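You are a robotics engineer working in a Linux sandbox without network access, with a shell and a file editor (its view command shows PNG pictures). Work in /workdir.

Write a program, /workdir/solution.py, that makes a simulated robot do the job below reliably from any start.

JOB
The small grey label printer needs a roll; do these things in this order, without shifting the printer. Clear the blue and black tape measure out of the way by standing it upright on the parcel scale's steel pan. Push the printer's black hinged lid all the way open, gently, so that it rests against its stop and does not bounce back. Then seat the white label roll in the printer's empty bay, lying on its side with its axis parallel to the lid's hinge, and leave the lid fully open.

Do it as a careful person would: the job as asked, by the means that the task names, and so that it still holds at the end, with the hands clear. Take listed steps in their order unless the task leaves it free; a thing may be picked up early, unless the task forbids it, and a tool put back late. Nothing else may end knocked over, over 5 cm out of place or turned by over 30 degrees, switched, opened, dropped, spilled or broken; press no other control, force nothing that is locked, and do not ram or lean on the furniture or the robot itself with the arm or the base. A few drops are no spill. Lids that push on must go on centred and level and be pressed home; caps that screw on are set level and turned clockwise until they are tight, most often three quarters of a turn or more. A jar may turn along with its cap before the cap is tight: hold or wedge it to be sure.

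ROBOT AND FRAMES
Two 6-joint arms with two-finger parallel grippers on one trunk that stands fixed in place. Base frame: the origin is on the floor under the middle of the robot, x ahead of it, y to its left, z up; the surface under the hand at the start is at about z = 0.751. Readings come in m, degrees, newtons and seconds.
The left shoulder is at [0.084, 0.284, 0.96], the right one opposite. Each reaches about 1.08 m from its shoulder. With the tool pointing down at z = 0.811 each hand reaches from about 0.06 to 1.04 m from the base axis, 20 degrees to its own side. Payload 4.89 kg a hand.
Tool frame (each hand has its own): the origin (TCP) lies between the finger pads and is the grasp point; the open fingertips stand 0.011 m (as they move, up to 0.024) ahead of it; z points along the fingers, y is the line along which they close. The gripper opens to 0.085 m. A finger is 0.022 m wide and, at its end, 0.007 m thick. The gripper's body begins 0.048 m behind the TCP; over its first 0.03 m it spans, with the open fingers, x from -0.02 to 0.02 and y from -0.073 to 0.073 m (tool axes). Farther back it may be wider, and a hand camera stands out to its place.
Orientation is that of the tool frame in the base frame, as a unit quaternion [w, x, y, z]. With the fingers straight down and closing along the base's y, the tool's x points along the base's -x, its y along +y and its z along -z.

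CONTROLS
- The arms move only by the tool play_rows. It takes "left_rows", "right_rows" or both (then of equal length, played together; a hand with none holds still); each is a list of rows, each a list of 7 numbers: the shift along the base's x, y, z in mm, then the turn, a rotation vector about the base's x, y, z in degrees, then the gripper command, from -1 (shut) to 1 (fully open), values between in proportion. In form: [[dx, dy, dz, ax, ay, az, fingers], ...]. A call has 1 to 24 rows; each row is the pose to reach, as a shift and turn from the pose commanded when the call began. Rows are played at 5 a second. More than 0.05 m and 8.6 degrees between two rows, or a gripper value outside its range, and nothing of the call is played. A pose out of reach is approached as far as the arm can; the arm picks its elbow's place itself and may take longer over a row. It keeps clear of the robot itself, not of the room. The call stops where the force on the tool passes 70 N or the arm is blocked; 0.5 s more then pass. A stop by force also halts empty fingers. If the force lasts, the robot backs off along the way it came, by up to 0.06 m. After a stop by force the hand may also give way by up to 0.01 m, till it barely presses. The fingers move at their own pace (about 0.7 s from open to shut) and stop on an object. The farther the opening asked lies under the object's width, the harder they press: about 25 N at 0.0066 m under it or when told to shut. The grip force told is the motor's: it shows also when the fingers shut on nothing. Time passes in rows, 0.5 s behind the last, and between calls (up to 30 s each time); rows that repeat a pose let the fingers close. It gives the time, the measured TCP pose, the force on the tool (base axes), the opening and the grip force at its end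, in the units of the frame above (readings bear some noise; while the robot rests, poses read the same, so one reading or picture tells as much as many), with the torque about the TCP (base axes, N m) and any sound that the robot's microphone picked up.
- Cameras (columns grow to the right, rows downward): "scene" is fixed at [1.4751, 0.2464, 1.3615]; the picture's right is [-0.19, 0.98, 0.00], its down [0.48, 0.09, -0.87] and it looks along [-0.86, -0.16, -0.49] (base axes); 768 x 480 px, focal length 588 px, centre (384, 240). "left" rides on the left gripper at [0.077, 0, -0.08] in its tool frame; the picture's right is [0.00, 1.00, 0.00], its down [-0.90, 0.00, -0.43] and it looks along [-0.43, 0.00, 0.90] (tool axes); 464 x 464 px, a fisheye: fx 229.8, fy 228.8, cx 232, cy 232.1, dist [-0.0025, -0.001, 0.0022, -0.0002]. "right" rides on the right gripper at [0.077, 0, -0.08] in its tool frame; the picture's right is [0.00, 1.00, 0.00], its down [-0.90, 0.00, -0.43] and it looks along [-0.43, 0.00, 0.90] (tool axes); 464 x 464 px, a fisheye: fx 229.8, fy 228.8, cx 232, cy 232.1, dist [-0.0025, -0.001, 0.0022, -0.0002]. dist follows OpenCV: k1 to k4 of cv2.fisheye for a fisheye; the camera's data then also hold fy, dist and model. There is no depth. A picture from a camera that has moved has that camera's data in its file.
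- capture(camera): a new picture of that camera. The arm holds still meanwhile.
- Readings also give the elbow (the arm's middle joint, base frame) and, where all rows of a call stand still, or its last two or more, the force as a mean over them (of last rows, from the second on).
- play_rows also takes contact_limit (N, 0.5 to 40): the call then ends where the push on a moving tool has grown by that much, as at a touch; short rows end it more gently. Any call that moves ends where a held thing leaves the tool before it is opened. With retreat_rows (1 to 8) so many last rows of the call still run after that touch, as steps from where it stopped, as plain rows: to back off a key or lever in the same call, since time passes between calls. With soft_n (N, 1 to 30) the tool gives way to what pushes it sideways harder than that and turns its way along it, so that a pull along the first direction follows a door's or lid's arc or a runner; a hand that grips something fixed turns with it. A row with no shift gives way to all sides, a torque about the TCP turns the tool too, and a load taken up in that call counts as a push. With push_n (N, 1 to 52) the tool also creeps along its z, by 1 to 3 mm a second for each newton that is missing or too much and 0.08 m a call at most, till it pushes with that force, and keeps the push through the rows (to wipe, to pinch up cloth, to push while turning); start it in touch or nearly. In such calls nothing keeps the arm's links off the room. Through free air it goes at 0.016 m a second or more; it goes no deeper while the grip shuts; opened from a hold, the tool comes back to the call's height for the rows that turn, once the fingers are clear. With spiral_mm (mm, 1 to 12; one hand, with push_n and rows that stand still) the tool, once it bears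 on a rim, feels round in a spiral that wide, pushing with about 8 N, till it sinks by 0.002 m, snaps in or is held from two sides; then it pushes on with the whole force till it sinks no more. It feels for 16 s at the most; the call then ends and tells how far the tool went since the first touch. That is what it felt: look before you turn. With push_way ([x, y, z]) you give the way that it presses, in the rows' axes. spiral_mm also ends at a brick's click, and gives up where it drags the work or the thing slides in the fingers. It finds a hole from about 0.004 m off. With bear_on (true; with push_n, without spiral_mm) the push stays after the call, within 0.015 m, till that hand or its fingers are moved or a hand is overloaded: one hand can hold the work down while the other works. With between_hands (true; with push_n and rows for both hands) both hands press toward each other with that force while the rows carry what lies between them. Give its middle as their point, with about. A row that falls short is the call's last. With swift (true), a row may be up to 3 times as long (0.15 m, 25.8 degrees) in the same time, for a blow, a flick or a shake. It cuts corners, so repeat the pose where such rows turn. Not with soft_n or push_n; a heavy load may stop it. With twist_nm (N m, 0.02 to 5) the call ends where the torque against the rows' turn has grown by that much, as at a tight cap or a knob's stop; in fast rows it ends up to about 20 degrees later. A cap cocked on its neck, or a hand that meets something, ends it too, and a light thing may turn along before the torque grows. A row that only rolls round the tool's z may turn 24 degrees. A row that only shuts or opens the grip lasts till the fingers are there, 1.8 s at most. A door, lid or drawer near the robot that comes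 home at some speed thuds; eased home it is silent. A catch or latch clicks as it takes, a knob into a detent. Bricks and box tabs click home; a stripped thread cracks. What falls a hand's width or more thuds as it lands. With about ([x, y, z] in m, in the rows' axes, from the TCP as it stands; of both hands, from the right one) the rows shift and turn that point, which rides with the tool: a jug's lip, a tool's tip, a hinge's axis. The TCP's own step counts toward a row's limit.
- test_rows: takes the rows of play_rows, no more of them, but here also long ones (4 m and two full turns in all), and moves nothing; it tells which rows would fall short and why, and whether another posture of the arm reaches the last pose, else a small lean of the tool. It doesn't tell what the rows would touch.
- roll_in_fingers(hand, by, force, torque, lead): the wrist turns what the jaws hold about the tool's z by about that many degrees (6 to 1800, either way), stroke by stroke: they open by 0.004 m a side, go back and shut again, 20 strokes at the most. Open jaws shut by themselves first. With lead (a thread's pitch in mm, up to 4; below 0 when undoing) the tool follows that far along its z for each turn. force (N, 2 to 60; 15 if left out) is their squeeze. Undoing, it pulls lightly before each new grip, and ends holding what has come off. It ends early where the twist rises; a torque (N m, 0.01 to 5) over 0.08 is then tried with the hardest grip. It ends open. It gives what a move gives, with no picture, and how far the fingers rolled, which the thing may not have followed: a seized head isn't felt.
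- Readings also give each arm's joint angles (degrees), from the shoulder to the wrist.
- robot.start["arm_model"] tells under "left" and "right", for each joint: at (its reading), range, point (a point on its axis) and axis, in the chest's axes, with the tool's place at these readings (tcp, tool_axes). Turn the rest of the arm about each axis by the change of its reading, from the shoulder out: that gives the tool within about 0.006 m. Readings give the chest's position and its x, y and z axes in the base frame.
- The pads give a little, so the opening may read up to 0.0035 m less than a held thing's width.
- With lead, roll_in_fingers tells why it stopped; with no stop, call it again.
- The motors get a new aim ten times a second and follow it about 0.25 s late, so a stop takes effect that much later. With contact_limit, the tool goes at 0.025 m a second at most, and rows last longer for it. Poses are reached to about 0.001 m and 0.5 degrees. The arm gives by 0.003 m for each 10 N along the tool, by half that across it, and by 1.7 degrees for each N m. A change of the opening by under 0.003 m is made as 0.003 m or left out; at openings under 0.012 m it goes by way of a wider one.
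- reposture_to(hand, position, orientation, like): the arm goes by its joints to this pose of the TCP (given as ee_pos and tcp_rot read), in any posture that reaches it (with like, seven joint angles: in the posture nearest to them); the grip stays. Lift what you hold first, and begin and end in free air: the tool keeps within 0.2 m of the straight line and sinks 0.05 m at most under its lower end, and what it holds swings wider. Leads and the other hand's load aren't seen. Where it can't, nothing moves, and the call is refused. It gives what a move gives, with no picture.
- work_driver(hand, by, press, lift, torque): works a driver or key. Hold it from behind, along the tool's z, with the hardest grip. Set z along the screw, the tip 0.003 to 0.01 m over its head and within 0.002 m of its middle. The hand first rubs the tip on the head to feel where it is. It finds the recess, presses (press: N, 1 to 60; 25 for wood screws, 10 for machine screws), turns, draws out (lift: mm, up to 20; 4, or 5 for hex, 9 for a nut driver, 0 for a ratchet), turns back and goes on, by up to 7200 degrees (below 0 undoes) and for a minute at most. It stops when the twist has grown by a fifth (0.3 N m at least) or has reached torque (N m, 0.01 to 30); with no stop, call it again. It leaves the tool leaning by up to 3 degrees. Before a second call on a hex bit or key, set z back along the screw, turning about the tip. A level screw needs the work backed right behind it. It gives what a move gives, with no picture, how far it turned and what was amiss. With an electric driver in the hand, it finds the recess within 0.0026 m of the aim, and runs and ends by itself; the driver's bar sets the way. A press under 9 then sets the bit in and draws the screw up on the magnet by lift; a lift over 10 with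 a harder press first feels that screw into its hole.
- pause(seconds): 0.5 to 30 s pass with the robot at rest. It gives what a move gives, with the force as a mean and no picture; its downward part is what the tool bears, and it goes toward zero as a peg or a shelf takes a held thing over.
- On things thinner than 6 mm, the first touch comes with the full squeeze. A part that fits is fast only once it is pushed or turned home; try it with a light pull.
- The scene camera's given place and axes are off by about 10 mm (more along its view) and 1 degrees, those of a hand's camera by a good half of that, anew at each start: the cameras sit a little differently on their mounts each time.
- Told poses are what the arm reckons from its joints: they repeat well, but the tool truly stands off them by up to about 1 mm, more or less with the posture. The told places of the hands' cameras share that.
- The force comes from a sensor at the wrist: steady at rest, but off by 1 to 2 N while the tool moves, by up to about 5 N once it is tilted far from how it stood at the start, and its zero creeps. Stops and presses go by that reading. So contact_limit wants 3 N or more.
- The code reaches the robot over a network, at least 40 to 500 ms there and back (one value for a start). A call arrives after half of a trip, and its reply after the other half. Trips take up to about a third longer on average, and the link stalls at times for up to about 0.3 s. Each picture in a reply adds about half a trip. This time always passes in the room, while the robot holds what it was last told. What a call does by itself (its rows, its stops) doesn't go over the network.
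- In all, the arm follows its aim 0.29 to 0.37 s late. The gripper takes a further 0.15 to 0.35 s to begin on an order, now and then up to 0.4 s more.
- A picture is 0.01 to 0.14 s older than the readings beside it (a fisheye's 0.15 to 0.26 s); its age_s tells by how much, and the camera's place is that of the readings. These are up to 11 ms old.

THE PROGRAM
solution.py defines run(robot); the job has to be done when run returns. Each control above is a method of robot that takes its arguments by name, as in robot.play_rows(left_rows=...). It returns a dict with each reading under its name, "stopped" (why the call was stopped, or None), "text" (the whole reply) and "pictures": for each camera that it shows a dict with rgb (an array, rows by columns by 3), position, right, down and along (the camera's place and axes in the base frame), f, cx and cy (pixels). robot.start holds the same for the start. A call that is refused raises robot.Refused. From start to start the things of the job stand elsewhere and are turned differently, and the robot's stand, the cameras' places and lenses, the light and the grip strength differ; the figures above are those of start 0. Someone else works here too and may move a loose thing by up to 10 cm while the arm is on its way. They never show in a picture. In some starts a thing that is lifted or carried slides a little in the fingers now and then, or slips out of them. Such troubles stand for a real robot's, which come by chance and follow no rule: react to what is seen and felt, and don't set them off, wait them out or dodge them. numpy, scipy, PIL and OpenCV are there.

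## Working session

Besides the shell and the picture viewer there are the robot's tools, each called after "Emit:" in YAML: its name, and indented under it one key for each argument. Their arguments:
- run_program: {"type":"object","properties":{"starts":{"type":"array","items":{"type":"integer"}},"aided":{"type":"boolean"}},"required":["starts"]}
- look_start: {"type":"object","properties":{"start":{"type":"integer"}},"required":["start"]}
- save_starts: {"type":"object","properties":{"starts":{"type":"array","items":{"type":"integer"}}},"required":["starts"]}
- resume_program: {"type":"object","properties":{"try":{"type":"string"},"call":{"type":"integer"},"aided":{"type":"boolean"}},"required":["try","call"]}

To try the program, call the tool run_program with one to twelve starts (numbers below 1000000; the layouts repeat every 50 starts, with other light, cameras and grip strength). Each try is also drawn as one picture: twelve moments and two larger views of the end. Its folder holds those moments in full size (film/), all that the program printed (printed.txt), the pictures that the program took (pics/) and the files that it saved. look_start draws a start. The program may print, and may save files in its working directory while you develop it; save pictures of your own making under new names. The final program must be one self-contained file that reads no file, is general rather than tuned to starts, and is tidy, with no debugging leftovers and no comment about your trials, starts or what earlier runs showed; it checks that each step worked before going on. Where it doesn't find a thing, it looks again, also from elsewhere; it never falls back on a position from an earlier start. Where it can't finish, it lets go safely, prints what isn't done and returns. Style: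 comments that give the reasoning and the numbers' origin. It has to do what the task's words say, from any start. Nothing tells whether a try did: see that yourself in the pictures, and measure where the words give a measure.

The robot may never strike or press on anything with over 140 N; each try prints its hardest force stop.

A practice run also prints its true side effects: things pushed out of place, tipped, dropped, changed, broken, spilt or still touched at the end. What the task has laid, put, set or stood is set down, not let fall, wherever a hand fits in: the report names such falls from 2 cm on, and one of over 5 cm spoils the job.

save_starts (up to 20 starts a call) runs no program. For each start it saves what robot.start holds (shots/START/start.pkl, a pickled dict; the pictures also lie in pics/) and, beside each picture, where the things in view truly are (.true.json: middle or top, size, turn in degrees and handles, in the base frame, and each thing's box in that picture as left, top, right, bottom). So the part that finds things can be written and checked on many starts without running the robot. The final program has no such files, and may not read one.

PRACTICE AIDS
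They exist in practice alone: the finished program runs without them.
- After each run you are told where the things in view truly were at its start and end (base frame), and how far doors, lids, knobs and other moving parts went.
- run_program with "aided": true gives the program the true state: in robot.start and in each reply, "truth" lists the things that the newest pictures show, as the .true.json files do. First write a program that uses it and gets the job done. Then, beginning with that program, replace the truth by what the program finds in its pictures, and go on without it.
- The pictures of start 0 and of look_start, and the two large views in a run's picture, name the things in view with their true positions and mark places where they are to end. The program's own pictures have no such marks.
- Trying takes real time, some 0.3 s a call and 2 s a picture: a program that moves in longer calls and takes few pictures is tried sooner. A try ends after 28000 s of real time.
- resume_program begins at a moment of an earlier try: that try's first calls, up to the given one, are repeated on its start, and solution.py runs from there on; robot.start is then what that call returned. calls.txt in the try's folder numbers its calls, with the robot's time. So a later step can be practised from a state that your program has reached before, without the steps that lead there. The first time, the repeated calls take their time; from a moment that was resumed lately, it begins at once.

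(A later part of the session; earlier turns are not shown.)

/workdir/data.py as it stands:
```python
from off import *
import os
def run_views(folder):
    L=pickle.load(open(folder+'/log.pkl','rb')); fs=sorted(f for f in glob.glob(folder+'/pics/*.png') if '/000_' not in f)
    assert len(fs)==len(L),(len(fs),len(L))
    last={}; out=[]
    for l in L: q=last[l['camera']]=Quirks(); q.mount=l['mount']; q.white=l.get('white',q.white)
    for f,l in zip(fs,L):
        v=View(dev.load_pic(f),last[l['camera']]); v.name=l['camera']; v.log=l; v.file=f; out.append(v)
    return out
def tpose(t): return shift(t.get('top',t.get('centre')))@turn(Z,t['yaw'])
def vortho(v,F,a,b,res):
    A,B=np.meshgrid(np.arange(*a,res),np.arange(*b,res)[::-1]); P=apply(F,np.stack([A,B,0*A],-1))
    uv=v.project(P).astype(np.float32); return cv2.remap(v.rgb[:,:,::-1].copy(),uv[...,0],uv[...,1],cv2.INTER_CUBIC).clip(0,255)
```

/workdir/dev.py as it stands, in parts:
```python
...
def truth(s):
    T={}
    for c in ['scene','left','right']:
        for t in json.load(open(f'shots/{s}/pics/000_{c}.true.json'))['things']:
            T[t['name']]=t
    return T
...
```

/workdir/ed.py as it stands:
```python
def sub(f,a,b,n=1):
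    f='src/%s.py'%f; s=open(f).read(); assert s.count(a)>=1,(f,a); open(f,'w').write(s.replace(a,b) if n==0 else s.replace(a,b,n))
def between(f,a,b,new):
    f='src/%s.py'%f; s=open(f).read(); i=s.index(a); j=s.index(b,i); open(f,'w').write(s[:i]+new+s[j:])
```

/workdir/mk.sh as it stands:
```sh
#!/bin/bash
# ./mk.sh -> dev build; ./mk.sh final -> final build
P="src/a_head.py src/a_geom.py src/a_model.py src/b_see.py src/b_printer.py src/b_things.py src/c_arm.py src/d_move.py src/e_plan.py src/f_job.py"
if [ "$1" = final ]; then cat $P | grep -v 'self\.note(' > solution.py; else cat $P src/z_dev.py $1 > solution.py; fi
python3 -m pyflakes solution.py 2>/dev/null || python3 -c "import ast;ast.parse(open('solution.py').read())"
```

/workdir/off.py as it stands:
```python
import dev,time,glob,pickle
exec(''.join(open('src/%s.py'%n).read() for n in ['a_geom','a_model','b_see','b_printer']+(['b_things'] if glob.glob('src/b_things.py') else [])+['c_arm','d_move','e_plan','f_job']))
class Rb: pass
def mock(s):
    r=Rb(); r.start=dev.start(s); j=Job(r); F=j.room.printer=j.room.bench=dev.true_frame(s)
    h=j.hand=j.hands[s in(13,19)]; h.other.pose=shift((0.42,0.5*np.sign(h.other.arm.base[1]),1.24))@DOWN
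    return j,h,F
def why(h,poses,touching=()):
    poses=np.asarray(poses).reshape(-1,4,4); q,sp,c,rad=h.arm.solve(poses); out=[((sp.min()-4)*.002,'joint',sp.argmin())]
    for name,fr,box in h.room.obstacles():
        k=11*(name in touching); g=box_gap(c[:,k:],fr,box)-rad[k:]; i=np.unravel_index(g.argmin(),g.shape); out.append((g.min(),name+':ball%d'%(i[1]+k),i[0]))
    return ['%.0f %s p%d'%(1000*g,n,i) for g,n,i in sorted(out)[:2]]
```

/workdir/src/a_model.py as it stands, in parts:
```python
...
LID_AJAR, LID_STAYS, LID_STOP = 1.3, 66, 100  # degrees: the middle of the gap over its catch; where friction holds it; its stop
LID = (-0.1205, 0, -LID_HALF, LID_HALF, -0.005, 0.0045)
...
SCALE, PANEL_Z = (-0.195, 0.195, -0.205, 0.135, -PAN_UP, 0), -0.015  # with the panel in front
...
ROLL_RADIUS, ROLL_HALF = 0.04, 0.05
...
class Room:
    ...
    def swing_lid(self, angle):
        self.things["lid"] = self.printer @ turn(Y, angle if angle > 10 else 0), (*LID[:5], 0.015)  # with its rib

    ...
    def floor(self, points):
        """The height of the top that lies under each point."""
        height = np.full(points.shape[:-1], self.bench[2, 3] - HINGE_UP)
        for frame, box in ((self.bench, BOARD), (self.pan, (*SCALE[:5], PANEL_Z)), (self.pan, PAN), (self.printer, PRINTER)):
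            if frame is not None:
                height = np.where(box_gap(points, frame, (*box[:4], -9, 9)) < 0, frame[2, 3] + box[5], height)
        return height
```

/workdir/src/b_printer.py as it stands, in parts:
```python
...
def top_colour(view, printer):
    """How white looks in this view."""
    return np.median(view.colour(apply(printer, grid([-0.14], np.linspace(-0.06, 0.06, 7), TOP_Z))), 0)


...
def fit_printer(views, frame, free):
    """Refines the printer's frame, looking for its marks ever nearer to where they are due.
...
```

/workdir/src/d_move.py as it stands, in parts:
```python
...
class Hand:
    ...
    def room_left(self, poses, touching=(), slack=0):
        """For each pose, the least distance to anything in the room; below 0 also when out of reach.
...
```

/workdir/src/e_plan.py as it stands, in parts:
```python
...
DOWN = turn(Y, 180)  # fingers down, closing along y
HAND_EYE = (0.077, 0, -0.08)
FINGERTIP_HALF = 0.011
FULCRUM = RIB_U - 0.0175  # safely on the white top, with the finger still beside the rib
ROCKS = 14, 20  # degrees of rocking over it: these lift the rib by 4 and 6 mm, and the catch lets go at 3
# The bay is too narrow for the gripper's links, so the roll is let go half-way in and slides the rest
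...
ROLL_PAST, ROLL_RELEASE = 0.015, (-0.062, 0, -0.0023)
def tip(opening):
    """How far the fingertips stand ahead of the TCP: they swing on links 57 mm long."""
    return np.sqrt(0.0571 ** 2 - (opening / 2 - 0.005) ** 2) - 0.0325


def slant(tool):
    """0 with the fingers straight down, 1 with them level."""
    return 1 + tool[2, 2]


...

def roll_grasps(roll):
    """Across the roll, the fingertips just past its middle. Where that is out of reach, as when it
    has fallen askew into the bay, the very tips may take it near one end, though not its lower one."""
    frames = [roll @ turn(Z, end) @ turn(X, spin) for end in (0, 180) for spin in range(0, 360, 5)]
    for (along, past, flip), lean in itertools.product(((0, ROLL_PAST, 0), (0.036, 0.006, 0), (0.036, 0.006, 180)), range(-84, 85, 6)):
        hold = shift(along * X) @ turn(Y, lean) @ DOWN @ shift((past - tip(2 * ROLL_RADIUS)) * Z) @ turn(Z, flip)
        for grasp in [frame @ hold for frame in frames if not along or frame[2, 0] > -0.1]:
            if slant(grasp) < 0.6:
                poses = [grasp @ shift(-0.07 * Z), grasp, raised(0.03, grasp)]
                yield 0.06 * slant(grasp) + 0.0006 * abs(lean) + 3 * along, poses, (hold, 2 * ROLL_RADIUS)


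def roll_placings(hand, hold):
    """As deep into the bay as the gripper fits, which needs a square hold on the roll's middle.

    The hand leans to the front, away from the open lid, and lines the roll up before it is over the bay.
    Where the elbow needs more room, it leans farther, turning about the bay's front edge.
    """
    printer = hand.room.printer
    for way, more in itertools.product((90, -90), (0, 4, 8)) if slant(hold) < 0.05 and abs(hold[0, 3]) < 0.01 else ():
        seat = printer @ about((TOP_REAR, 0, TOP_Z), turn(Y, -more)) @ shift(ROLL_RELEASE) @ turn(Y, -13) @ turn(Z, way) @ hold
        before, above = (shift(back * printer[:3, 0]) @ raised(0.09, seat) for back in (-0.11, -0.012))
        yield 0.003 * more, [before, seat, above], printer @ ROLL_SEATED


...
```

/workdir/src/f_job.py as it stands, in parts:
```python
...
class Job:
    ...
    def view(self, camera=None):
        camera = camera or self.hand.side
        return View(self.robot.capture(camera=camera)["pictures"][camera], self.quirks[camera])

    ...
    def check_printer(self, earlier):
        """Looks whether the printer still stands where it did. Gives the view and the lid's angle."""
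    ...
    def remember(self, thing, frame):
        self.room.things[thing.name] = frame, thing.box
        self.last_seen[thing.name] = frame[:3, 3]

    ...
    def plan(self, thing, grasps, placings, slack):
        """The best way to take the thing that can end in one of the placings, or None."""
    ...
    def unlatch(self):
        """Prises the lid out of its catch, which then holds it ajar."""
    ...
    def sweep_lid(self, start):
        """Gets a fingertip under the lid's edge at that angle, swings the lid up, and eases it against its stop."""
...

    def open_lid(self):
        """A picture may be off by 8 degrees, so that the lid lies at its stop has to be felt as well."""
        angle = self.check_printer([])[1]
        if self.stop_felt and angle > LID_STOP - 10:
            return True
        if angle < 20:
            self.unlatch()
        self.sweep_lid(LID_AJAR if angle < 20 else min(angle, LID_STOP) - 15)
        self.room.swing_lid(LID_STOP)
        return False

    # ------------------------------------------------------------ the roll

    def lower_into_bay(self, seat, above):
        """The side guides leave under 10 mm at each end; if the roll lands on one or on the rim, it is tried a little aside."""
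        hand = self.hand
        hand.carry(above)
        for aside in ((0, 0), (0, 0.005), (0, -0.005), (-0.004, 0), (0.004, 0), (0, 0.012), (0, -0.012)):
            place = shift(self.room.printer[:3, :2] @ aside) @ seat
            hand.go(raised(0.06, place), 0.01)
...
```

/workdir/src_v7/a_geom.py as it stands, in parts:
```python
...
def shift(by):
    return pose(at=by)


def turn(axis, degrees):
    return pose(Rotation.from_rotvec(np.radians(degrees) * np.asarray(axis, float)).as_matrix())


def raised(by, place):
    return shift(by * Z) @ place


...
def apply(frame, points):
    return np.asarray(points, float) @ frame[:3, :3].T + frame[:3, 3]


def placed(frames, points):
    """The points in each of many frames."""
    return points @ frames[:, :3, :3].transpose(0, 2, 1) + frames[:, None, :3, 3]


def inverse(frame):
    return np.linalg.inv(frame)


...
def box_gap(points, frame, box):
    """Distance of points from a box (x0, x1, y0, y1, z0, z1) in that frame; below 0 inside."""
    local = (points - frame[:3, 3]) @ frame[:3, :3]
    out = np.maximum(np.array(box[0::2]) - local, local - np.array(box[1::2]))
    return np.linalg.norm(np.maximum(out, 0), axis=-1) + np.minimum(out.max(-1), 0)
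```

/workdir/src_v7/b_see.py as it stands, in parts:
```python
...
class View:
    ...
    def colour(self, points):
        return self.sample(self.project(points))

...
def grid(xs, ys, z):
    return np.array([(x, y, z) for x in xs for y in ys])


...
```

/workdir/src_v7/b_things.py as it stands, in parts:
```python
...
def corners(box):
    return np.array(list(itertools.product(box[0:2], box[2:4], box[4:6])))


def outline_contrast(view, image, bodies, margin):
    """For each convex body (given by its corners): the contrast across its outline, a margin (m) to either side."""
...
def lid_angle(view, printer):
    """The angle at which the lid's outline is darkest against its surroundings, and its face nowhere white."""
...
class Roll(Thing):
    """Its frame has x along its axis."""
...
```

View /workdir/m.png

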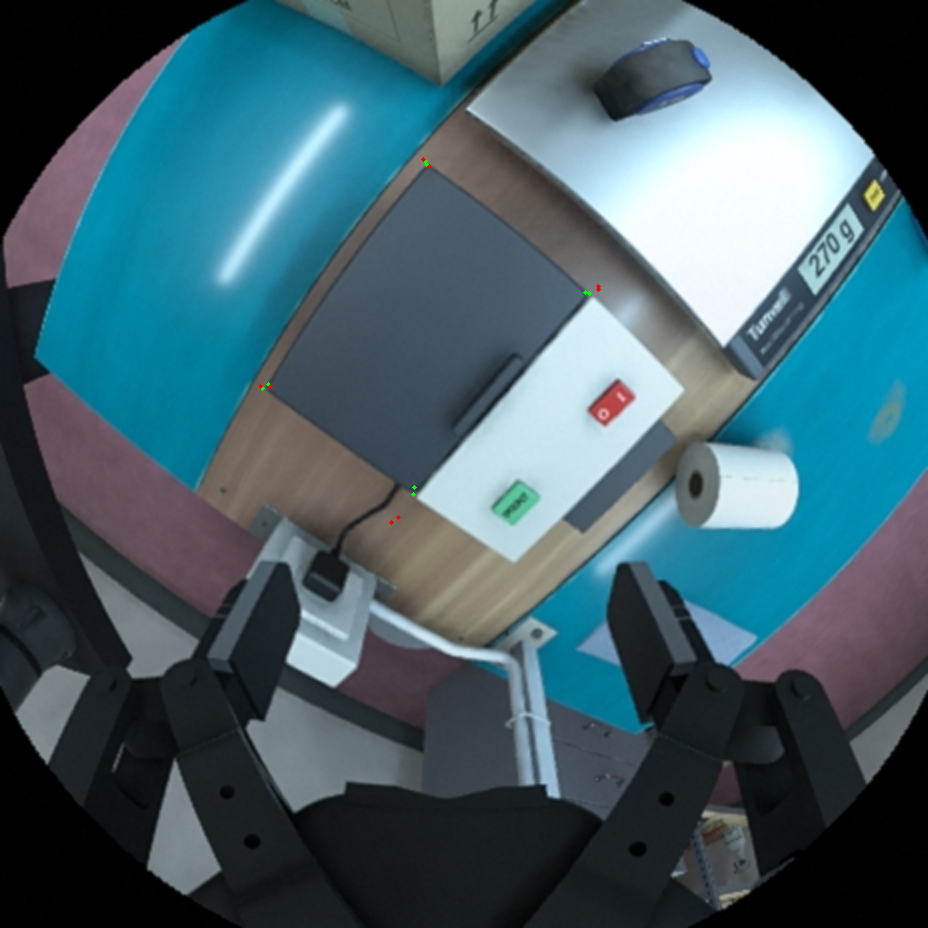

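```bash
cd /workdir && cat > t82.py <<'E'
from data import *
rows=pickle.load(open('lidrows.pkl','rb'))
cache={}
angles=np.arange(0,LID_STOP+6,0.5)
out=[]
for folder,n,true,read in rows:
    if folder not in cache:
        try: cache={folder:{v.log['n']:v for v in run_views(folder)}}
        except Exception as e: cache={folder:{}}
    v=cache[folder].get(n)
    if v is None: continue
    P,_=fit_printer([v],v.log['printer'],slice(7,10))
    frames=np.array([P@turn(Y,a) for a in angles])
    face=v.colour(placed(frames,grid(np.linspace(-0.11,-0.01,9),np.linspace(-0.078,0.078,13),0)))
    white=0.5*np.mean(face.min(-1)>0.55*np.median(top_colour(v,P)),1)
    B=placed(frames,corners(LID))
    c=[outline_contrast(v,v.smooth.max(-1),B,0.003)]+[outline_contrast(v,v.smooth[...,k],B,0.003) for k in range(3)]
    chroma=v.smooth.max(-1)-v.smooth.min(-1)
    w=v.smooth/v.quirks.white
    c.append(outline_contrast(v,2*w.max(-1)-w.min(-1),B,0.003))
    out.append((folder,n,true,white,c,apply(inverse(P),v.eye)))
pickle.dump(out,open('lidc.pkl','wb'))
for name,f in dict(max=lambda c:c[0],red=lambda c:c[1],mean=lambda c:(c[1]+c[2]+c[3])/3,chroma=lambda c:c[4]).items():
    e=np.array([angles[np.argmin(f(c)+w)]-t for _,_,t,w,c,_ in out]); t=np.array([o[2] for o in out])
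    print(name,len(e),np.sort(e[t<5])[-8:],np.percentile(e[t>5],[0,1,50,99,100]))
print([(o[0][5:],o[5].round(2).tolist(),angles[np.argmin(o[4][0]+o[3])]) for o in out if o[2]<5][:60])
E
python3 t82.py
```

```text
max 313 [ 8.  12.5 18.  20.5 24.  24.  24.5 24.5] [-8.   -6.72  1.    3.72  5.  ]
red 313 [ 97.   98.   98.   99.  102.  105.5 105.5 105.5] [-61.5  -50.44  -5.     5.5    5.5 ]
mean 313 [ 5.5  6.   6.   7.   8.  12.5 18.5 24. ] [-30.    -7.72  -4.5    5.22   5.5 ]
chroma 313 [ 4.5  5.   5.   5.   5.   7.  17.5 24. ] [-7.   -3.26  1.    4.22  5.  ]
[('031_start10', [-0.13, -0.13, 0.24], np.float64(0.0)), ('031_start57', [-0.15, -0.14, 0.23], np.float64(0.0)), ('031_start60', [-0.12, -0.14, 0.24], np.float64(0.5)), ('031_start7', [-0.14, -0.15, 0.24], np.float64(0.0)), ('031_start77', [-0.14, -0.14, 0.23], np.float64(0.0)), ('031_start77', [-0.11, 0.01, 0.27], np.float64(6.5)), ('032_start10', [-0.11, 0.02, 0.27], np.float64(2.5)), ('033_start101', [-0.17, -0.01, 0.26], np.float64(1.0)), ('033_start102', [-0.07, -0.02, 0.27], np.float64(8.0)), ('033_start103', [-0.06, -0.02, 0.27], np.float64(6.0)), ('033_start105', [-0.16, -0.12, 0.24], np.float64(0.0)), ('033_start106', [-0.17, 0.02, 0.27], np.float64(2.0)), ('033_start108', [-0.15, 0.01, 0.27], np.float64(2.0)), ('033_start109', [-0.16, 0.02, 0.27], np.float64(3.0)), ('033_start111', [-0.15, -0.13, 0.22], np.float64(0.5)), ('033_start112', [-0.09, -0.0, 0.27], np.float64(3.5)), ('033_start113', [-0.15, -0.01, 0.27], np.float64(1.5)), ('033_start115', [-0.15, 0.0, 0.28], np.float64(1.0)), ('033_start4', [-0.15, 0.0, 0.26], np.float64(1.0)), ('034_start116', [-0.08, -0.1, 0.26], np.float64(2.5)), ('034_start117', [-0.04, -0.02, 0.27], np.float64(5.0)), ('034_start118', [-0.16, -0.11, 0.24], np.float64(0.0)), ('034_start119',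 [-0.06, 0.05, 0.28], np.float64(18.0)), ('034_start120', [-0.14, 0.01, 0.28], np.float64(2.0)), ('034_start121', [-0.17, -0.02, 0.27], np.float64(0.5)), ('034_start122', [-0.09, 0.01, 0.28], np.float64(5.5)), ('034_start124', [-0.15, -0.14, 0.23], np.float64(0.5)), ('034_start125', [-0.11, 0.03, 0.27], np.float64(6.0)), ('034_start126', [-0.08, -0.09, 0.26], np.float64(3.0)), ('034_start127', [-0.08, 0.01, 0.28], np.float64(7.5)), ('034_start128', [-0.09, 0.0, 0.29], np.float64(12.5)), ('040_start104', [-0.2, 0.01, 0.25], np.float64(1.5)), ('040_start107', [-0.17, -0.14, 0.22], np.float64(0.5)), ('040_start114', [-0.14, -0.14, 0.22], np.float64(0.0)), ('040_start129', [-0.13, -0.03, 0.27], np.float64(2.0)), ('040_start131', [-0.09, 0.0, 0.28], np.float64(4.0)), ('040_start134', [-0.13, -0.03, 0.26], np.float64(1.5)), ('041_start104', [-0.18, 0.02, 0.26], np.float64(0.5)), ('041_start104', [-0.18, 0.02, 0.26], np.float64(0.5)), ('041_start104', [-0.18, 0.01, 0.26], np.float64(0.0)), ('041_start130', [-0.14, -0.1, 0.24], np.float64(1.5)), ('041_start132', [-0.18, -0.06, 0.26], np.float64(1.0)), ('041_start133', [-0.12, -0.11, 0.26], np.float64(0.0)), ('041_start135', [-0.12, -0.03, 0.27], np.float64(3.0)), ('041_start135', [-0.23, -0.05, 0.22], np.float64(1.5)), ('041_start136', [-0.08, 0.01, 0.27], np.float64(3.5)), ('041_start137', [-0.17, 0.02, 0.26], np.float64(2.0)), ('041_start138', [-0.07, -0.02, 0.27], np.float64(5.5)), ('041_start139', [-0.08, -0.09, 0.27], np.float64(2.5)), ('041_start163', [-0.08, -0.06, 0.26], np.float64(3.5)), ('043_start169', [-0.05, -0.05, 0.27], np.float64(20.5)), ('043_start169', [-0.04, 0.04, 0.27], np.float64(24.5)), ('043_start169', [-0.13, 0.05, 0.27], np.float64(24.0)), ('043_start169', [-0.13, 0.05, 0.27], np.float64(24.0)), ('043_start169',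 [-0.13, 0.05, 0.27], np.float64(24.5)), ('043_start169', [-0.13, 0.05, 0.27], np.float64(5.5))]
```

```bash
cd /workdir && cat > e_tmp.py <<'E'
from ed import *
between('src/b_things.py','def lid_angle(view, printer):','class Thing:','''def lid_angle(view, printer):
    """The angle at which the lid's outline is darkest and greyest against its surroundings, and its face nowhere white."""
    angles, image = np.arange(0, LID_STOP + 6, 0.5), view.smooth / view.quirks.white
    frames = np.array([printer @ turn(Y, angle) for angle in angles])
    face = view.colour(placed(frames, grid(np.linspace(-0.11, -0.01, 9), np.linspace(-0.078, 0.078, 13), 0))).min(-1)
    brighter = outline_contrast(view, 2 * image.max(-1) - image.min(-1), placed(frames, corners(LID)), 0.003)
    return angles[np.argmin(brighter + 0.5 * np.mean(face > 0.55 * np.median(top_colour(view, printer)), 1))]


''')
E
cat ed.py; sed -n 42,58p runs/043_start169/notes.txt | cut -c1-200; python3 calls.py 043_start169 222 233; cat t75.py; cat t74.py
```

```text
def sub(f,a,b,n=1):
    f='src/%s.py'%f; s=open(f).read(); assert s.count(a)>=1,(f,a); open(f,'w').write(s.replace(a,b) if n==0 else s.replace(a,b,n))
def between(f,a,b,new):
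    f='src/%s.py'%f; s=open(f).read(); i=s.index(a); j=s.index(b,i); open(f,'w').write(s[:i]+new+s[j:])
#204 0s check err at rib [ 0.5 -0.4 -0.6] -0.26 lid 100.0 57 100.5
#207 0s glimpse roll at [-0.383 -0.074 -0.078] up [0. 0. 1.] merit [1.5] err [-3.1  0.3 -2.6] 1.1 tilt 2
#212 0s found roll at [-0.382 -0.074 -0.078] up [0. 0. 1.] merit [1.46 1.76 1.3 ] err [-1.7  0.2 -2.6] -0.3 tilt 2
#214 0s near roll at [-0.382 -0.074 -0.078] up [0. 0. 1.] merit [0.07] err [ 13.8 -83.1  -0.6] -56.0 tilt 180
#214 0s TROUBLE the roll has moved lid 100.0 [-2.  0.  0.] [-1.  1.  0.] F [-0.4 -0.1 -0.6] gap 0.0849
#216 0s check err at rib [ 0.5 -0.4 -0.6] -0.26 lid 100.0 59 95.5
#218 0s glimpse roll at [-0.466 -0.089 -0.078] up [0. 0. 1.] merit [1.74] err [-3.3  1.3 -0.6] -1.3 tilt 180
#224 0s found roll at [-0.465 -0.086 -0.078] up [0. 0. 1.] merit [1.56 1.87 1.76] err [-0.3 -0.3 -0.6] -1.4 tilt 180
#226 0s near roll at [-0.464 -0.086 -0.078] up [0. 0. 1.] merit [2.17] err [-0.2 -0.9 -0.6] -1.3 tilt 180
#229 566s grip lid 100.0 [-2.  0.  0.] [-1.  1.  0.] F [-1.4  0.1  1.9] gap 0.0801 30.5393
   #230 ['stopped in row 4 (right hand): the held thing left the tool']
#232 574s TROUBLE the load has slipped out of the fingers lid 100.0 [-2.  0.  0.] [-1.  1.  0.] F [-0.7 -0.2 -0.3] gap 0.0849
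#234 0s check err at rib [ 0.5 -0.4 -0.6] -0.26 lid 100.0 60 100.5
#236 0s glimpse roll at [-0.534 -0.082 -0.078] up [0. 0. 1.] merit [1.73] err [-0.9  0.1 -0.6] 0.4 tilt 103
#241 0s found roll at [-0.533 -0.082 -0.078] up [0. 0. 1.] merit [1.71 1.91 1.93] err [-0.8 -0.7 -0.6] -0.3 tilt 103
#241 0s TROUBLE the arm has no room or reach to take the roll lid 100.0 [-2.  0.  0.] [-1.  1.  0.] F [-0.7 -0.4  0.1] gap 0.0849
#243 0s check err at rib [ 0.5 -0.4 -0.6] -0.26 lid 100.0 60 101.5
222 543.6 24 [ -23.8  -19.9   24.4   70.2  -39.7 -111.2    1. ] None [0.9675, -0.1919, 0.9149] [0.5, 0.1, -1.0] [0.01, 0.02, -0.02] 0.0849 0.1 None 
223 547.5 15 [ 50.7 -10.3   2.7  36.7 -20.9 -59.2   1. ] None [1.0181, -0.2025, 0.9174] [0.8, 0.2, -0.6] [0.02, 0.08, -0.02] 0.0849 0.0 None 
225 558.5 20 [  1.2 -30.  -60.   35.7 -15.2 -58.6   1. ] None [1.019, -0.2321, 0.8574] [0.3, -0.1, -0.1] [0.06, 0.07, 0.01] 0.0849 0.1 None 
227 560.2 1 [-0.2 -0.1  0.   0.4 -0.2  0.3  1. ] None [1.0188, -0.2322, 0.8573] [0.4, -0.5, -0.5] [0.07, 0.04, 0.02] 0.0849 0.1 None 
228 564.1 15 [ 31.  -17.5 -60.3  -0.    0.    0.    1. ] 4.0 [1.0496, -0.2501, 0.7974] [0.3, -0.3, 0.0] [0.09, 0.05, 0.05] 0.0849 0.0 None 
229 566.2 4 [ 0.  0.  0.  0.  0.  0. -1.] None [1.0499, -0.2497, 0.7978] [1.0, -1.0, 1.9] [0.09, 0.07, 0.03] 0.0801 39.8 None 
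230 568.2 4 [ 0.  0. 30.  0.  0.  0. -1.] None [1.0507, -0.2486, 0.8394] [-1.2, 1.3, 2.0] [-0.1, 0.08, -0.06] 0.0 33.0 stopped in row 4 ( 
231 570.7 4 [0. 0. 0. 0. 0. 0. 1.] None [1.052, -0.2502, 0.8341] [0.5, -0.5, -0.7] [0.09, 0.05, 0.01] 0.0849 0.0 None 
232 573.6 10 [-22.8  12.7  42.7   0.    0.    0.    1. ] 6.0 [1.0287, -0.2376, 0.8774] [0.7, -0.3, -0.3] [0.08, 0.07, 0.02] 0.0849 0.1 None 
233 578.6 18 [-296.1  163.5  177.4    5.2   31.6   38.7    1. ] None [0.7329, -0.0739, 1.0547] [0.0, -0.5, 0.0] [0.08, 0.0, 0.0] 0.0849 0.1 None 
from t74 import *
for s in (19,):
    j,h,F=mock(s); T=dev.truth(s); room=j.room; print(h.arm.limits,apply(inverse(F),h.arm.base))
    h.pose=h.aim=shift((0.5,-0.2,1.15))@DOWN
    room.pan=tpose(T['scale platter']); room.things['scale']=room.pan,SCALE; room.swing_lid(100)
    for y in np.arange(-0.10,-0.29,-0.03):
        row=[]
        for x in np.arange(1.0,1.105,0.02):
            roll=shift((x,y,0))@turn(Z,173); roll[2,3]=room.floor(roll[:3,3])+0.04; room.things.pop('roll',None)
            row.append(chain(j,j.roll,roll,roll_grasps,roll_placings,roll_stopovers)[:12] if room.clearance(apply(roll,Roll.rims)+0.01*Z).min()>0.003 and np.hypot(x-1.003,y+0.182)<0.105 else '.')
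        print('%.2f'%y,*['%-13s'%r for r in row])
from data import *
import sys
from multiprocessing import Pool
def chain(j,thing,frame,grasps,placings,stopovers):
    r=''
    for n in range(3):
        j.remember(thing,frame); G=list(grasps(frame))
        for slack,pl in itertools.product((0,0.007),(placings,stopovers)):
            p=j.plan(thing,G,pl,slack)
            if p: break
        if not p:
            R=j.hand.room_left(np.array([g[1] for g in G]),[thing.name]).reshape(-1,3).min(1); g=G[R.argmax()]
            return r+'-%s%s'%(why(j.hand,g[1],[thing.name])[0],(100*apply(inverse(j.room.bench),frame[:3,3])[:2]).round())
        r+=('Uu' if pl is placings else 'Ss')[slack>0]
        if pl is placings: return r
        frame=p[3]; r+='%d'%round(100*apply(inverse(j.room.bench),frame[:3,3])[0])
    return r+'-'
def one(s):
    j,h,F=mock(s); T=dev.truth(s); room=j.room; out=[s]; rng=np.random.default_rng(s)
    h.pose=h.aim=shift((0.5,0.2*np.sign(h.arm.base[1]),1.15))@DOWN
    room.pan=tpose(T['scale platter']); room.things['scale']=room.pan,SCALE; room.swing_lid(100)
    j.remember(j.tape,raised(0.0335,room.pan))
    t=T['label roll']; N=int(sys.argv[2]); a0=rng.uniform(0,360)
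    for a in np.arange(N)*360/N+a0:
        room.things.pop('roll',None)
        for d in (0.1,0.08,0.06,0.04,0.02,0):
            roll=shift(np.array(t['centre'])+apply(turn(Z,a),d*X))@turn(Z,t['yaw']+rng.uniform(-25,25)); roll[2,3]=room.floor(roll[:3,3])+0.04
            if room.clearance(apply(roll,Roll.rims)+0.01*Z).min()>0.003: break
        out.append(chain(j,j.roll,roll,roll_grasps,roll_placings,roll_stopovers))
    return out
if __name__=='__main__':
  with Pool(2) as p:
    for l in p.imap(one,eval(sys.argv[1])): print(*l,end=' | ',flush=True)
```

```bash
cd /workdir && cp -r src src_v8 && cat > e_tmp.py <<'E'
from ed import *
between('b_things','def lid_angle(view, printer):','class Thing:','''def lid_angle(view, printer):
    """The angle at which the lid's outline is darkest and greyest against its surroundings, and its face nowhere white."""
    angles, image = np.arange(0, LID_STOP + 6, 0.5), view.smooth / view.quirks.white
    frames = np.array([printer @ turn(Y, angle) for angle in angles])
    face = view.colour(placed(frames, grid(np.linspace(-0.11, -0.01, 9), np.linspace(-0.078, 0.078, 13), 0))).min(-1)
    brighter = outline_contrast(view, 2 * image.max(-1) - image.min(-1), placed(frames, corners(LID)), 0.003)
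    return angles[np.argmin(brighter + 0.5 * np.mean(face > 0.55 * np.median(top_colour(view, printer)), 1))]


''')
between('f_job','    def open_lid(self):','    # ------------------------------------------------------------ the roll','''    def open_lid(self):
        """A picture may be off by 8 degrees, so that the lid lies at its stop has to be felt as well."""
        places = []
        angle = self.check_printer(places)[1]
        if self.stop_felt and angle > LID_STOP - 10:
            return True
        while 15 < angle < 50 and len(places) < 4:  # it does not stay there by itself, but from straight above a shut lid can look so
            angle = self.check_printer(places)[1]
        shut = angle <= (15 if self.lid_touched else 50)
        if shut:
            self.room.swing_lid(0)
            self.unlatch()
        self.sweep_lid(LID_AJAR if shut else min(angle, LID_STOP) - 13)
        self.room.swing_lid(LID_STOP)
        return False

''')
between('e_plan','def roll_grasps(roll):','def roll_placings','''def roll_grasps(roll):
    """Across the roll, the fingertips past its axis. Where its middle is out of reach it is taken toward one
    end, though not the lower one; and where it has fallen askew into the bay, with the very tips."""
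    frames = [roll @ turn(Z, end) @ turn(X, spin) for end in (0, 180) for spin in range(0, 360, 5)]
    grips = (0, ROLL_PAST), (0, 0.01), (0.018, ROLL_PAST), (0.036, ROLL_PAST), (0.036, 0.006)
    for (along, past), flip, lean in itertools.product(grips, (0, 180), range(-84, 85, 6)):
        hold = shift(along * X) @ turn(Y, lean) @ DOWN @ shift((past - tip(2 * ROLL_RADIUS)) * Z) @ turn(Z, flip)
        if box_gap(PALM, inverse(hold), Roll.box).min() < -0.001:
            continue
        dislike = 0.0006 * abs(lean) + 2 * along + 5 * (ROLL_PAST - past)
        for grasp in [frame @ hold for frame in frames if frame[2, 0] > -0.1]:
            if slant(grasp) < 0.7:
                yield dislike + 0.06 * slant(grasp), [grasp @ shift(-0.07 * Z), grasp, raised(0.03, grasp)], (hold, 2 * ROLL_RADIUS)


''')
sub('e_plan','FINGERTIP_HALF = 0.011\n','FINGERTIP_HALF = 0.011\nPALM = grid(np.linspace(-0.02, 0.02, 9), [0], -0.048)\n')
E
python3 e_tmp.py && sed -i 's/min(angle, LID_STOP) - 13/min(angle, LID_STOP) - 15/' src/f_job.py && cat > t83.py <<'E'
from t74 import *
def desc(j,roll):
    j.remember(j.roll,roll); G=list(roll_grasps(roll))
    for slack,pl in itertools.product((0,0.007),(roll_placings,roll_stopovers)):
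        p=j.plan(j.roll,G,pl,slack)
        if p: break
    else:
        R=j.hand.room_left(np.array([g[1] for g in G]),['roll']).reshape(-1,3).min(1); g=G[R.argmax()]
        return '-'+why(j.hand,g[1],['roll'])[0]
    H=inverse(roll)@p[0][1]; t=apply(H,tip(0.08)*Z); past=np.hypot(*t[1:])/np.hypot(*H[1:3,2]); al=abs(t[0]-past*H[0,2])
    return ('Uu' if pl is roll_placings else 'Ss')[slack>0]+'a%.0fp%.0fl%.0ft%.0f'%(1000*al,1000*past,np.degrees(np.arcsin(abs(H[0,2]))),np.degrees(np.arccos(-p[0][1][2,2])))
if __name__=='__main__':
    j,h,F=mock(19); T=dev.truth(19); room=j.room; print(h.arm.limits.tolist(),h.arm.upper,h.arm.fore,h.arm.wrist,h.arm.hand)
    h.pose=h.aim=shift((0.5,-0.2,1.15))@DOWN
    room.pan=tpose(T['scale platter']); room.things['scale']=room.pan,SCALE; room.swing_lid(100)
    for yaw in (0,30,60,90,120,150):
        row=[]; t0=time.time()
        for x in np.arange(1.04,1.15,0.02):
            roll=shift((x,-0.2,0))@turn(Z,yaw); roll[2,3]=room.floor(roll[:3,3])+0.04
            row.append(desc(j,roll))
        print(yaw,*['%-16s'%r for r in row],round(time.time()-t0))
E
python3 t83.py
```

```text
[[-170.0, 170.0], [-95.0, 112.0], [2.0, 164.0], [-66.0, 273.0], [-170.0, 170.0], [-175.0, 175.0]] 0.4249642059603851 0.39199939891506 0.09997613999999999 0.2420592500000002
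0 Sa36p15l18t21    Sa36p15l24t26    Sa36p15l30t31    Sa36p6l30t30     --12 joint p0    --12 joint p0    36
30 Ua0p10l18t27     Sa36p15l12t28    Sa36p15l18t30    -0 lamp post:ball48 p0 --9 printer:ball49 p1 --12 joint p0    39
60 Ua0p15l6t26      Sa36p6l0t30      Sa36p6l6t35      --10 printer:ball49 p1 --12 joint p1    --12 joint p0    38
90 Ua0p15l6t26      Ua0p10l6t31      --11 printer:ball49 p1 --12 joint p0    --12 joint p0    --12 joint p0    42
120 Ua0p10l18t27     Sa36p15l18t30    --3 printer:ball49 p1 --12 joint p0    --12 joint p0    --12 joint p0    45
150 Sa36p15l18t19    Sa36p15l24t26    Sa36p15l30t31    Sa36p6l30t33     --12 joint p0    --12 joint p0    37
```

```bash
cd /workdir && ./mk.sh && sed -n 220,228p runs/043_start169/calls.txt | cut -c1-100
```

```text
220 537.3 s play_rows
221 537.5 s capture
222 543.6 s play_rows
223 547.5 s play_rows
224 547.7 s capture
225 558.5 s play_rows
226 558.8 s capture
227 560.2 s play_rows
228 564.1 s play_rows
```

Emit:
resume_program:
  try: "043_start169"
  call: 216
  aided: true

```text
start 169: the program ran to its end; ended at 984 s after 158 calls; force stops 0; side effects: label roll on the floor; picture: runs/044_start169/film.png
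truly, at the start (base frame, m): tape measure middle [0.71, -0.037, 0.91], turned 51.0 degrees; scale platter top [0.961, 0.184, 0.813], turned 51.0 degrees; printer lid middle [0.712, -0.038, 0.871], turned to -0.0 degrees (shut 0.0, open 100.0); label roll middle [1.003, -0.182, 0.794], turned 175.0 degrees; long carton flap middle [0.73, 0.462, 1.0], turned to -0.2 degrees (shut 0.0, open 120.0); long carton flap middle [0.822, 0.387, 1.0], turned to -0.2 degrees (shut 0.0, open 120.0); label printer plug middle [0.607, -0.259, 0.825], turned 141.0 degrees; print button middle [0.771, -0.145, 0.879], slid to -0.0 (shut 0.0, open 0.003); packed carton middle [0.776, 0.425, 0.876], turned 51.0 degrees
truly, at the end (base frame, m): tape measure middle [0.865, 0.149, 0.847], turned 30.0 degrees; scale platter top [0.961, 0.184, 0.813], turned 51.0 degrees; printer lid middle [0.653, 0.008, 0.931], turned to 100.0 degrees (shut 0.0, open 100.0); label roll middle [1.908, -1.001, 0.042], turned -134.0 degrees; long carton flap middle [0.73, 0.462, 1.0], turned to -0.2 degrees (shut 0.0, open 120.0)
truly, parts that move: printer lid turns from 0 (shut) to 100 (open) degrees: -0 at the start, -0 to 100 on the way, 100 at the end; long carton flap turns from 0 (shut) to 120 (open) degrees: -0.2 at the start, -0.2 to -0.2 on the way, -0.2 at the end; long carton flap turns from 0 (shut) to 120 (open) degrees: -0.2 at the start, -0.2 to -0.2 on the way, -0.2 at the end; print button slides from 0 (shut) to 3 (open) mm: -0 at the start, -0 to -0 on the way, -0 at the end; long carton flap turns from 0 (shut) to 120 (open) degrees: -0.2 at the start, -0.2 to -0.2 on the way, -0.2 at the end; printer switch turns from -8 (shut) to 8 (open) degrees: -8 at the start, -8 to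 -8 on the way, -8 at the end; tare button slides from 0 (shut) to 3 (open) mm: -0 at the start, -0 to -0 on the way, -0 at the end; scale switch turns from -8 (shut) to 8 (open) degrees: 8 at the start, 8 to 8 on the way, 8 at the end
Giving up: the roll is not to be seen. Not done: seat the roll.
```

```bash
cd /workdir && grep -v "glimpse NONE" runs/044_start169/notes.txt | cut -c1-200 | head -50
```

```text
#3 0s first err at rib [-2.6  6.9 -1. ] 0.39 lid 100.0
#6 0s survey err at rib [-1.9  5.3  1.2] 0.14 lid 100.0 60
#9 0s survey err at rib [ 0.8 -0.   0.8] 0.18 lid 100.0 119
#11 0s survey err at rib [ 0.8 -0.3 -1.6] 0.2 lid 100.0 179
#13 0s survey err at rib [ 0.8 -0.5 -0.5] -0.1 lid 100.0 234
#17 0s survey err at rib [ 0.8 -0.6 -0.6] -0.11 lid 100.0 294
#19 0s pan scal at [-0.115 -0.333 -0.057] up [0. 0. 1.] merit [] err [ 3.1  3.  -0.6] -1.0 tilt None 0.7931
#21 0s glimpse tape at [-0.066 -0.244 -0.023] up [0. 0. 1.] merit [1.38] err [ 1.9  0.1 -1.1] -3.1 tilt 1
#26 0s found tape at [-0.066 -0.243 -0.023] up [0. 0. 1.] merit [1.4  2.11 1.69] err [ 1.   0.1 -1.1] -0.9 tilt 1
#28 0s check err at rib [ 0.8 -0.6 -0.6] -0.11 lid 100.0 60 104.5
#31 616s arc None lid 100.0 [0. 0. 0.] [0. 0. 0.] F [ 0.5 -0.3  1.1] gap 0.0849
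#42 632s stop lid 100.0 [0. 0. 0.] [0. 0. 0.] F [-2.5  0.7 -0.1] gap 0.0852 100.0
#46 0s check err at rib [ 0.8 -0.6 -0.6] -0.11 lid 100.0 59 100.0
#49 0s glimpse roll at [-0.463 -0.086 -0.078] up [0. 0. 1.] merit [1.44] err [-0.8 -2.7 -0.6] -0.4 tilt 180
#54 0s found roll at [-0.465 -0.085 -0.078] up [0. 0. 1.] merit [1.33 1.87 1.89] err [ 0.3 -0.9 -0.6] -1.1 tilt 180
#56 0s near roll at [-0.465 -0.085 -0.078] up [0. 0. 1.] merit [1.86] err [ 0.4 -0.7 -0.6] -0.4 tilt 180
   #58 ['the right forearm leant on something, up to 5 N']
   #59 ['the right forearm leant on something, up to 13 N']
#59 684s grip lid 100.0 [0. 0. 0.] [0. 0. 0.] F [-0.8 -2.1  0.9] gap 0.0795 30.5393
   #60 ['the right forearm leant on something, up to 25 N', 'stopped in row 4 (right hand): the held thing left the tool']
#62 692s TROUBLE the load has slipped out of the fingers lid 100.0 [0. 0. 0.] [0. 0. 0.] F [-1.4 -0.1 -0.7] gap 0.0852
#64 0s check err at rib [ 0.8 -0.6 -0.6] -0.11 lid 100.0 57 101.0
#66 0s glimpse roll at [-0.487 -0.081 -0.078] up [0. 0. 1.] merit [1.77] err [-1.5  1.  -0.6] -0.3 tilt 159
#70 0s found roll at [-0.485 -0.08  -0.078] up [0. 0. 1.] merit [1.71 1.95 1.97] err [-0.5 -0.4 -0.6] -0.8 tilt 159
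#70 0s TROUBLE the arm has no room or reach to take the roll lid 100.0 [0. 0. 0.] [0. 0. 0.] F [-0.6 -0.9 -0.5] gap 0.0852
#72 0s check err at rib [ 0.8 -0.6 -0.6] -0.11 lid 100.0 60 101.0
#74 0s glimpse roll at [-0.486 -0.083 -0.078] up [0. 0. 1.] merit [1.93] err [-3.1  0.5 -0.6] -0.1 tilt 159
#78 0s found roll at [-0.485 -0.08  -0.078] up [0. 0. 1.] merit [1.75 1.93 2.07] err [-0.7 -0.4 -0.6] 0.2 tilt 159
#81 0s near roll at [-0.485 -0.08  -0.078] up [0. 0. 1.] merit [2.23] err [-0.9 -0.4 -0.6] 0.2 tilt 159
#84 759s grip lid 100.0 [0. 0. 0.] [0. 0. 0.] F [-0.5 -0.5 -0.4] gap 0.0795 35.4458
   #86 ['stopped in row 6 (right hand): the held thing left the tool']
#88 773s TROUBLE the load has slipped out of the fingers lid 100.0 [0. 0. 0.] [0. 0. 0.] F [-0.6 -0.  -0.5] gap 0.0852
#90 0s check err at rib [ 0.8 -0.6 -0.6] -0.11 lid 100.0 60 100.0
#92 0s glimpse roll at [-0.446 -0.059 -0.078] up [0. 0. 1.] merit [1.62] err [-0.   0.7 -0.6] -1.8 tilt 63
#97 0s found roll at [-0.445 -0.059 -0.078] up [0. 0. 1.] merit [1.58 1.77 1.59] err [-0.4 -0.7 -0.6] -0.2 tilt 63
#99 0s near roll at [-0.445 -0.059 -0.078] up [0. 0. 1.] merit [2.05] err [-0.2 -0.7 -0.6] -0.4 tilt 63
#102 814s grip lid 100.0 [0. 0. 0.] [0. 0. 0.] F [-0.5 -0.2  0. ] gap 0.0795 30.5393
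   #104 ['stopped in row 3 (right hand): the held thing left the tool']
   #105 ['heard: thud']
#106 823s TROUBLE the load has slipped out of the fingers lid 100.0 [0. 0. 0.] [0. 0. 0.] F [-0.9 -0.8 -0.1] gap 0.0849
#108 0s check err at rib [ 0.8 -0.6 -0.6] -0.11 lid 100.0 59 102.5
#121 0s glimpse roll at [-0.1    0.041  0.045] up [0. 0. 1.] merit [1.05] err [  176.  -1490.6   872.9] 3.2 tilt 138
#126 0s found NONE
#128 0s found NONE
#130 0s found NONE
#137 0s glimpse roll at [-0.574  0.11  -0.078] up [0. 0. 1.] merit [0.91] err [  203.9 -1011.5   749.4] 8.4 tilt 138
#143 0s glimpse roll at [-0.132  0.27  -0.075] up [0. 0. 1.] merit [0.93] err [  401.4 -1438.2   752.4] -85.4 tilt 138
#147 0s found NONE
#150 0s found NONE
#154 0s found NONE
```

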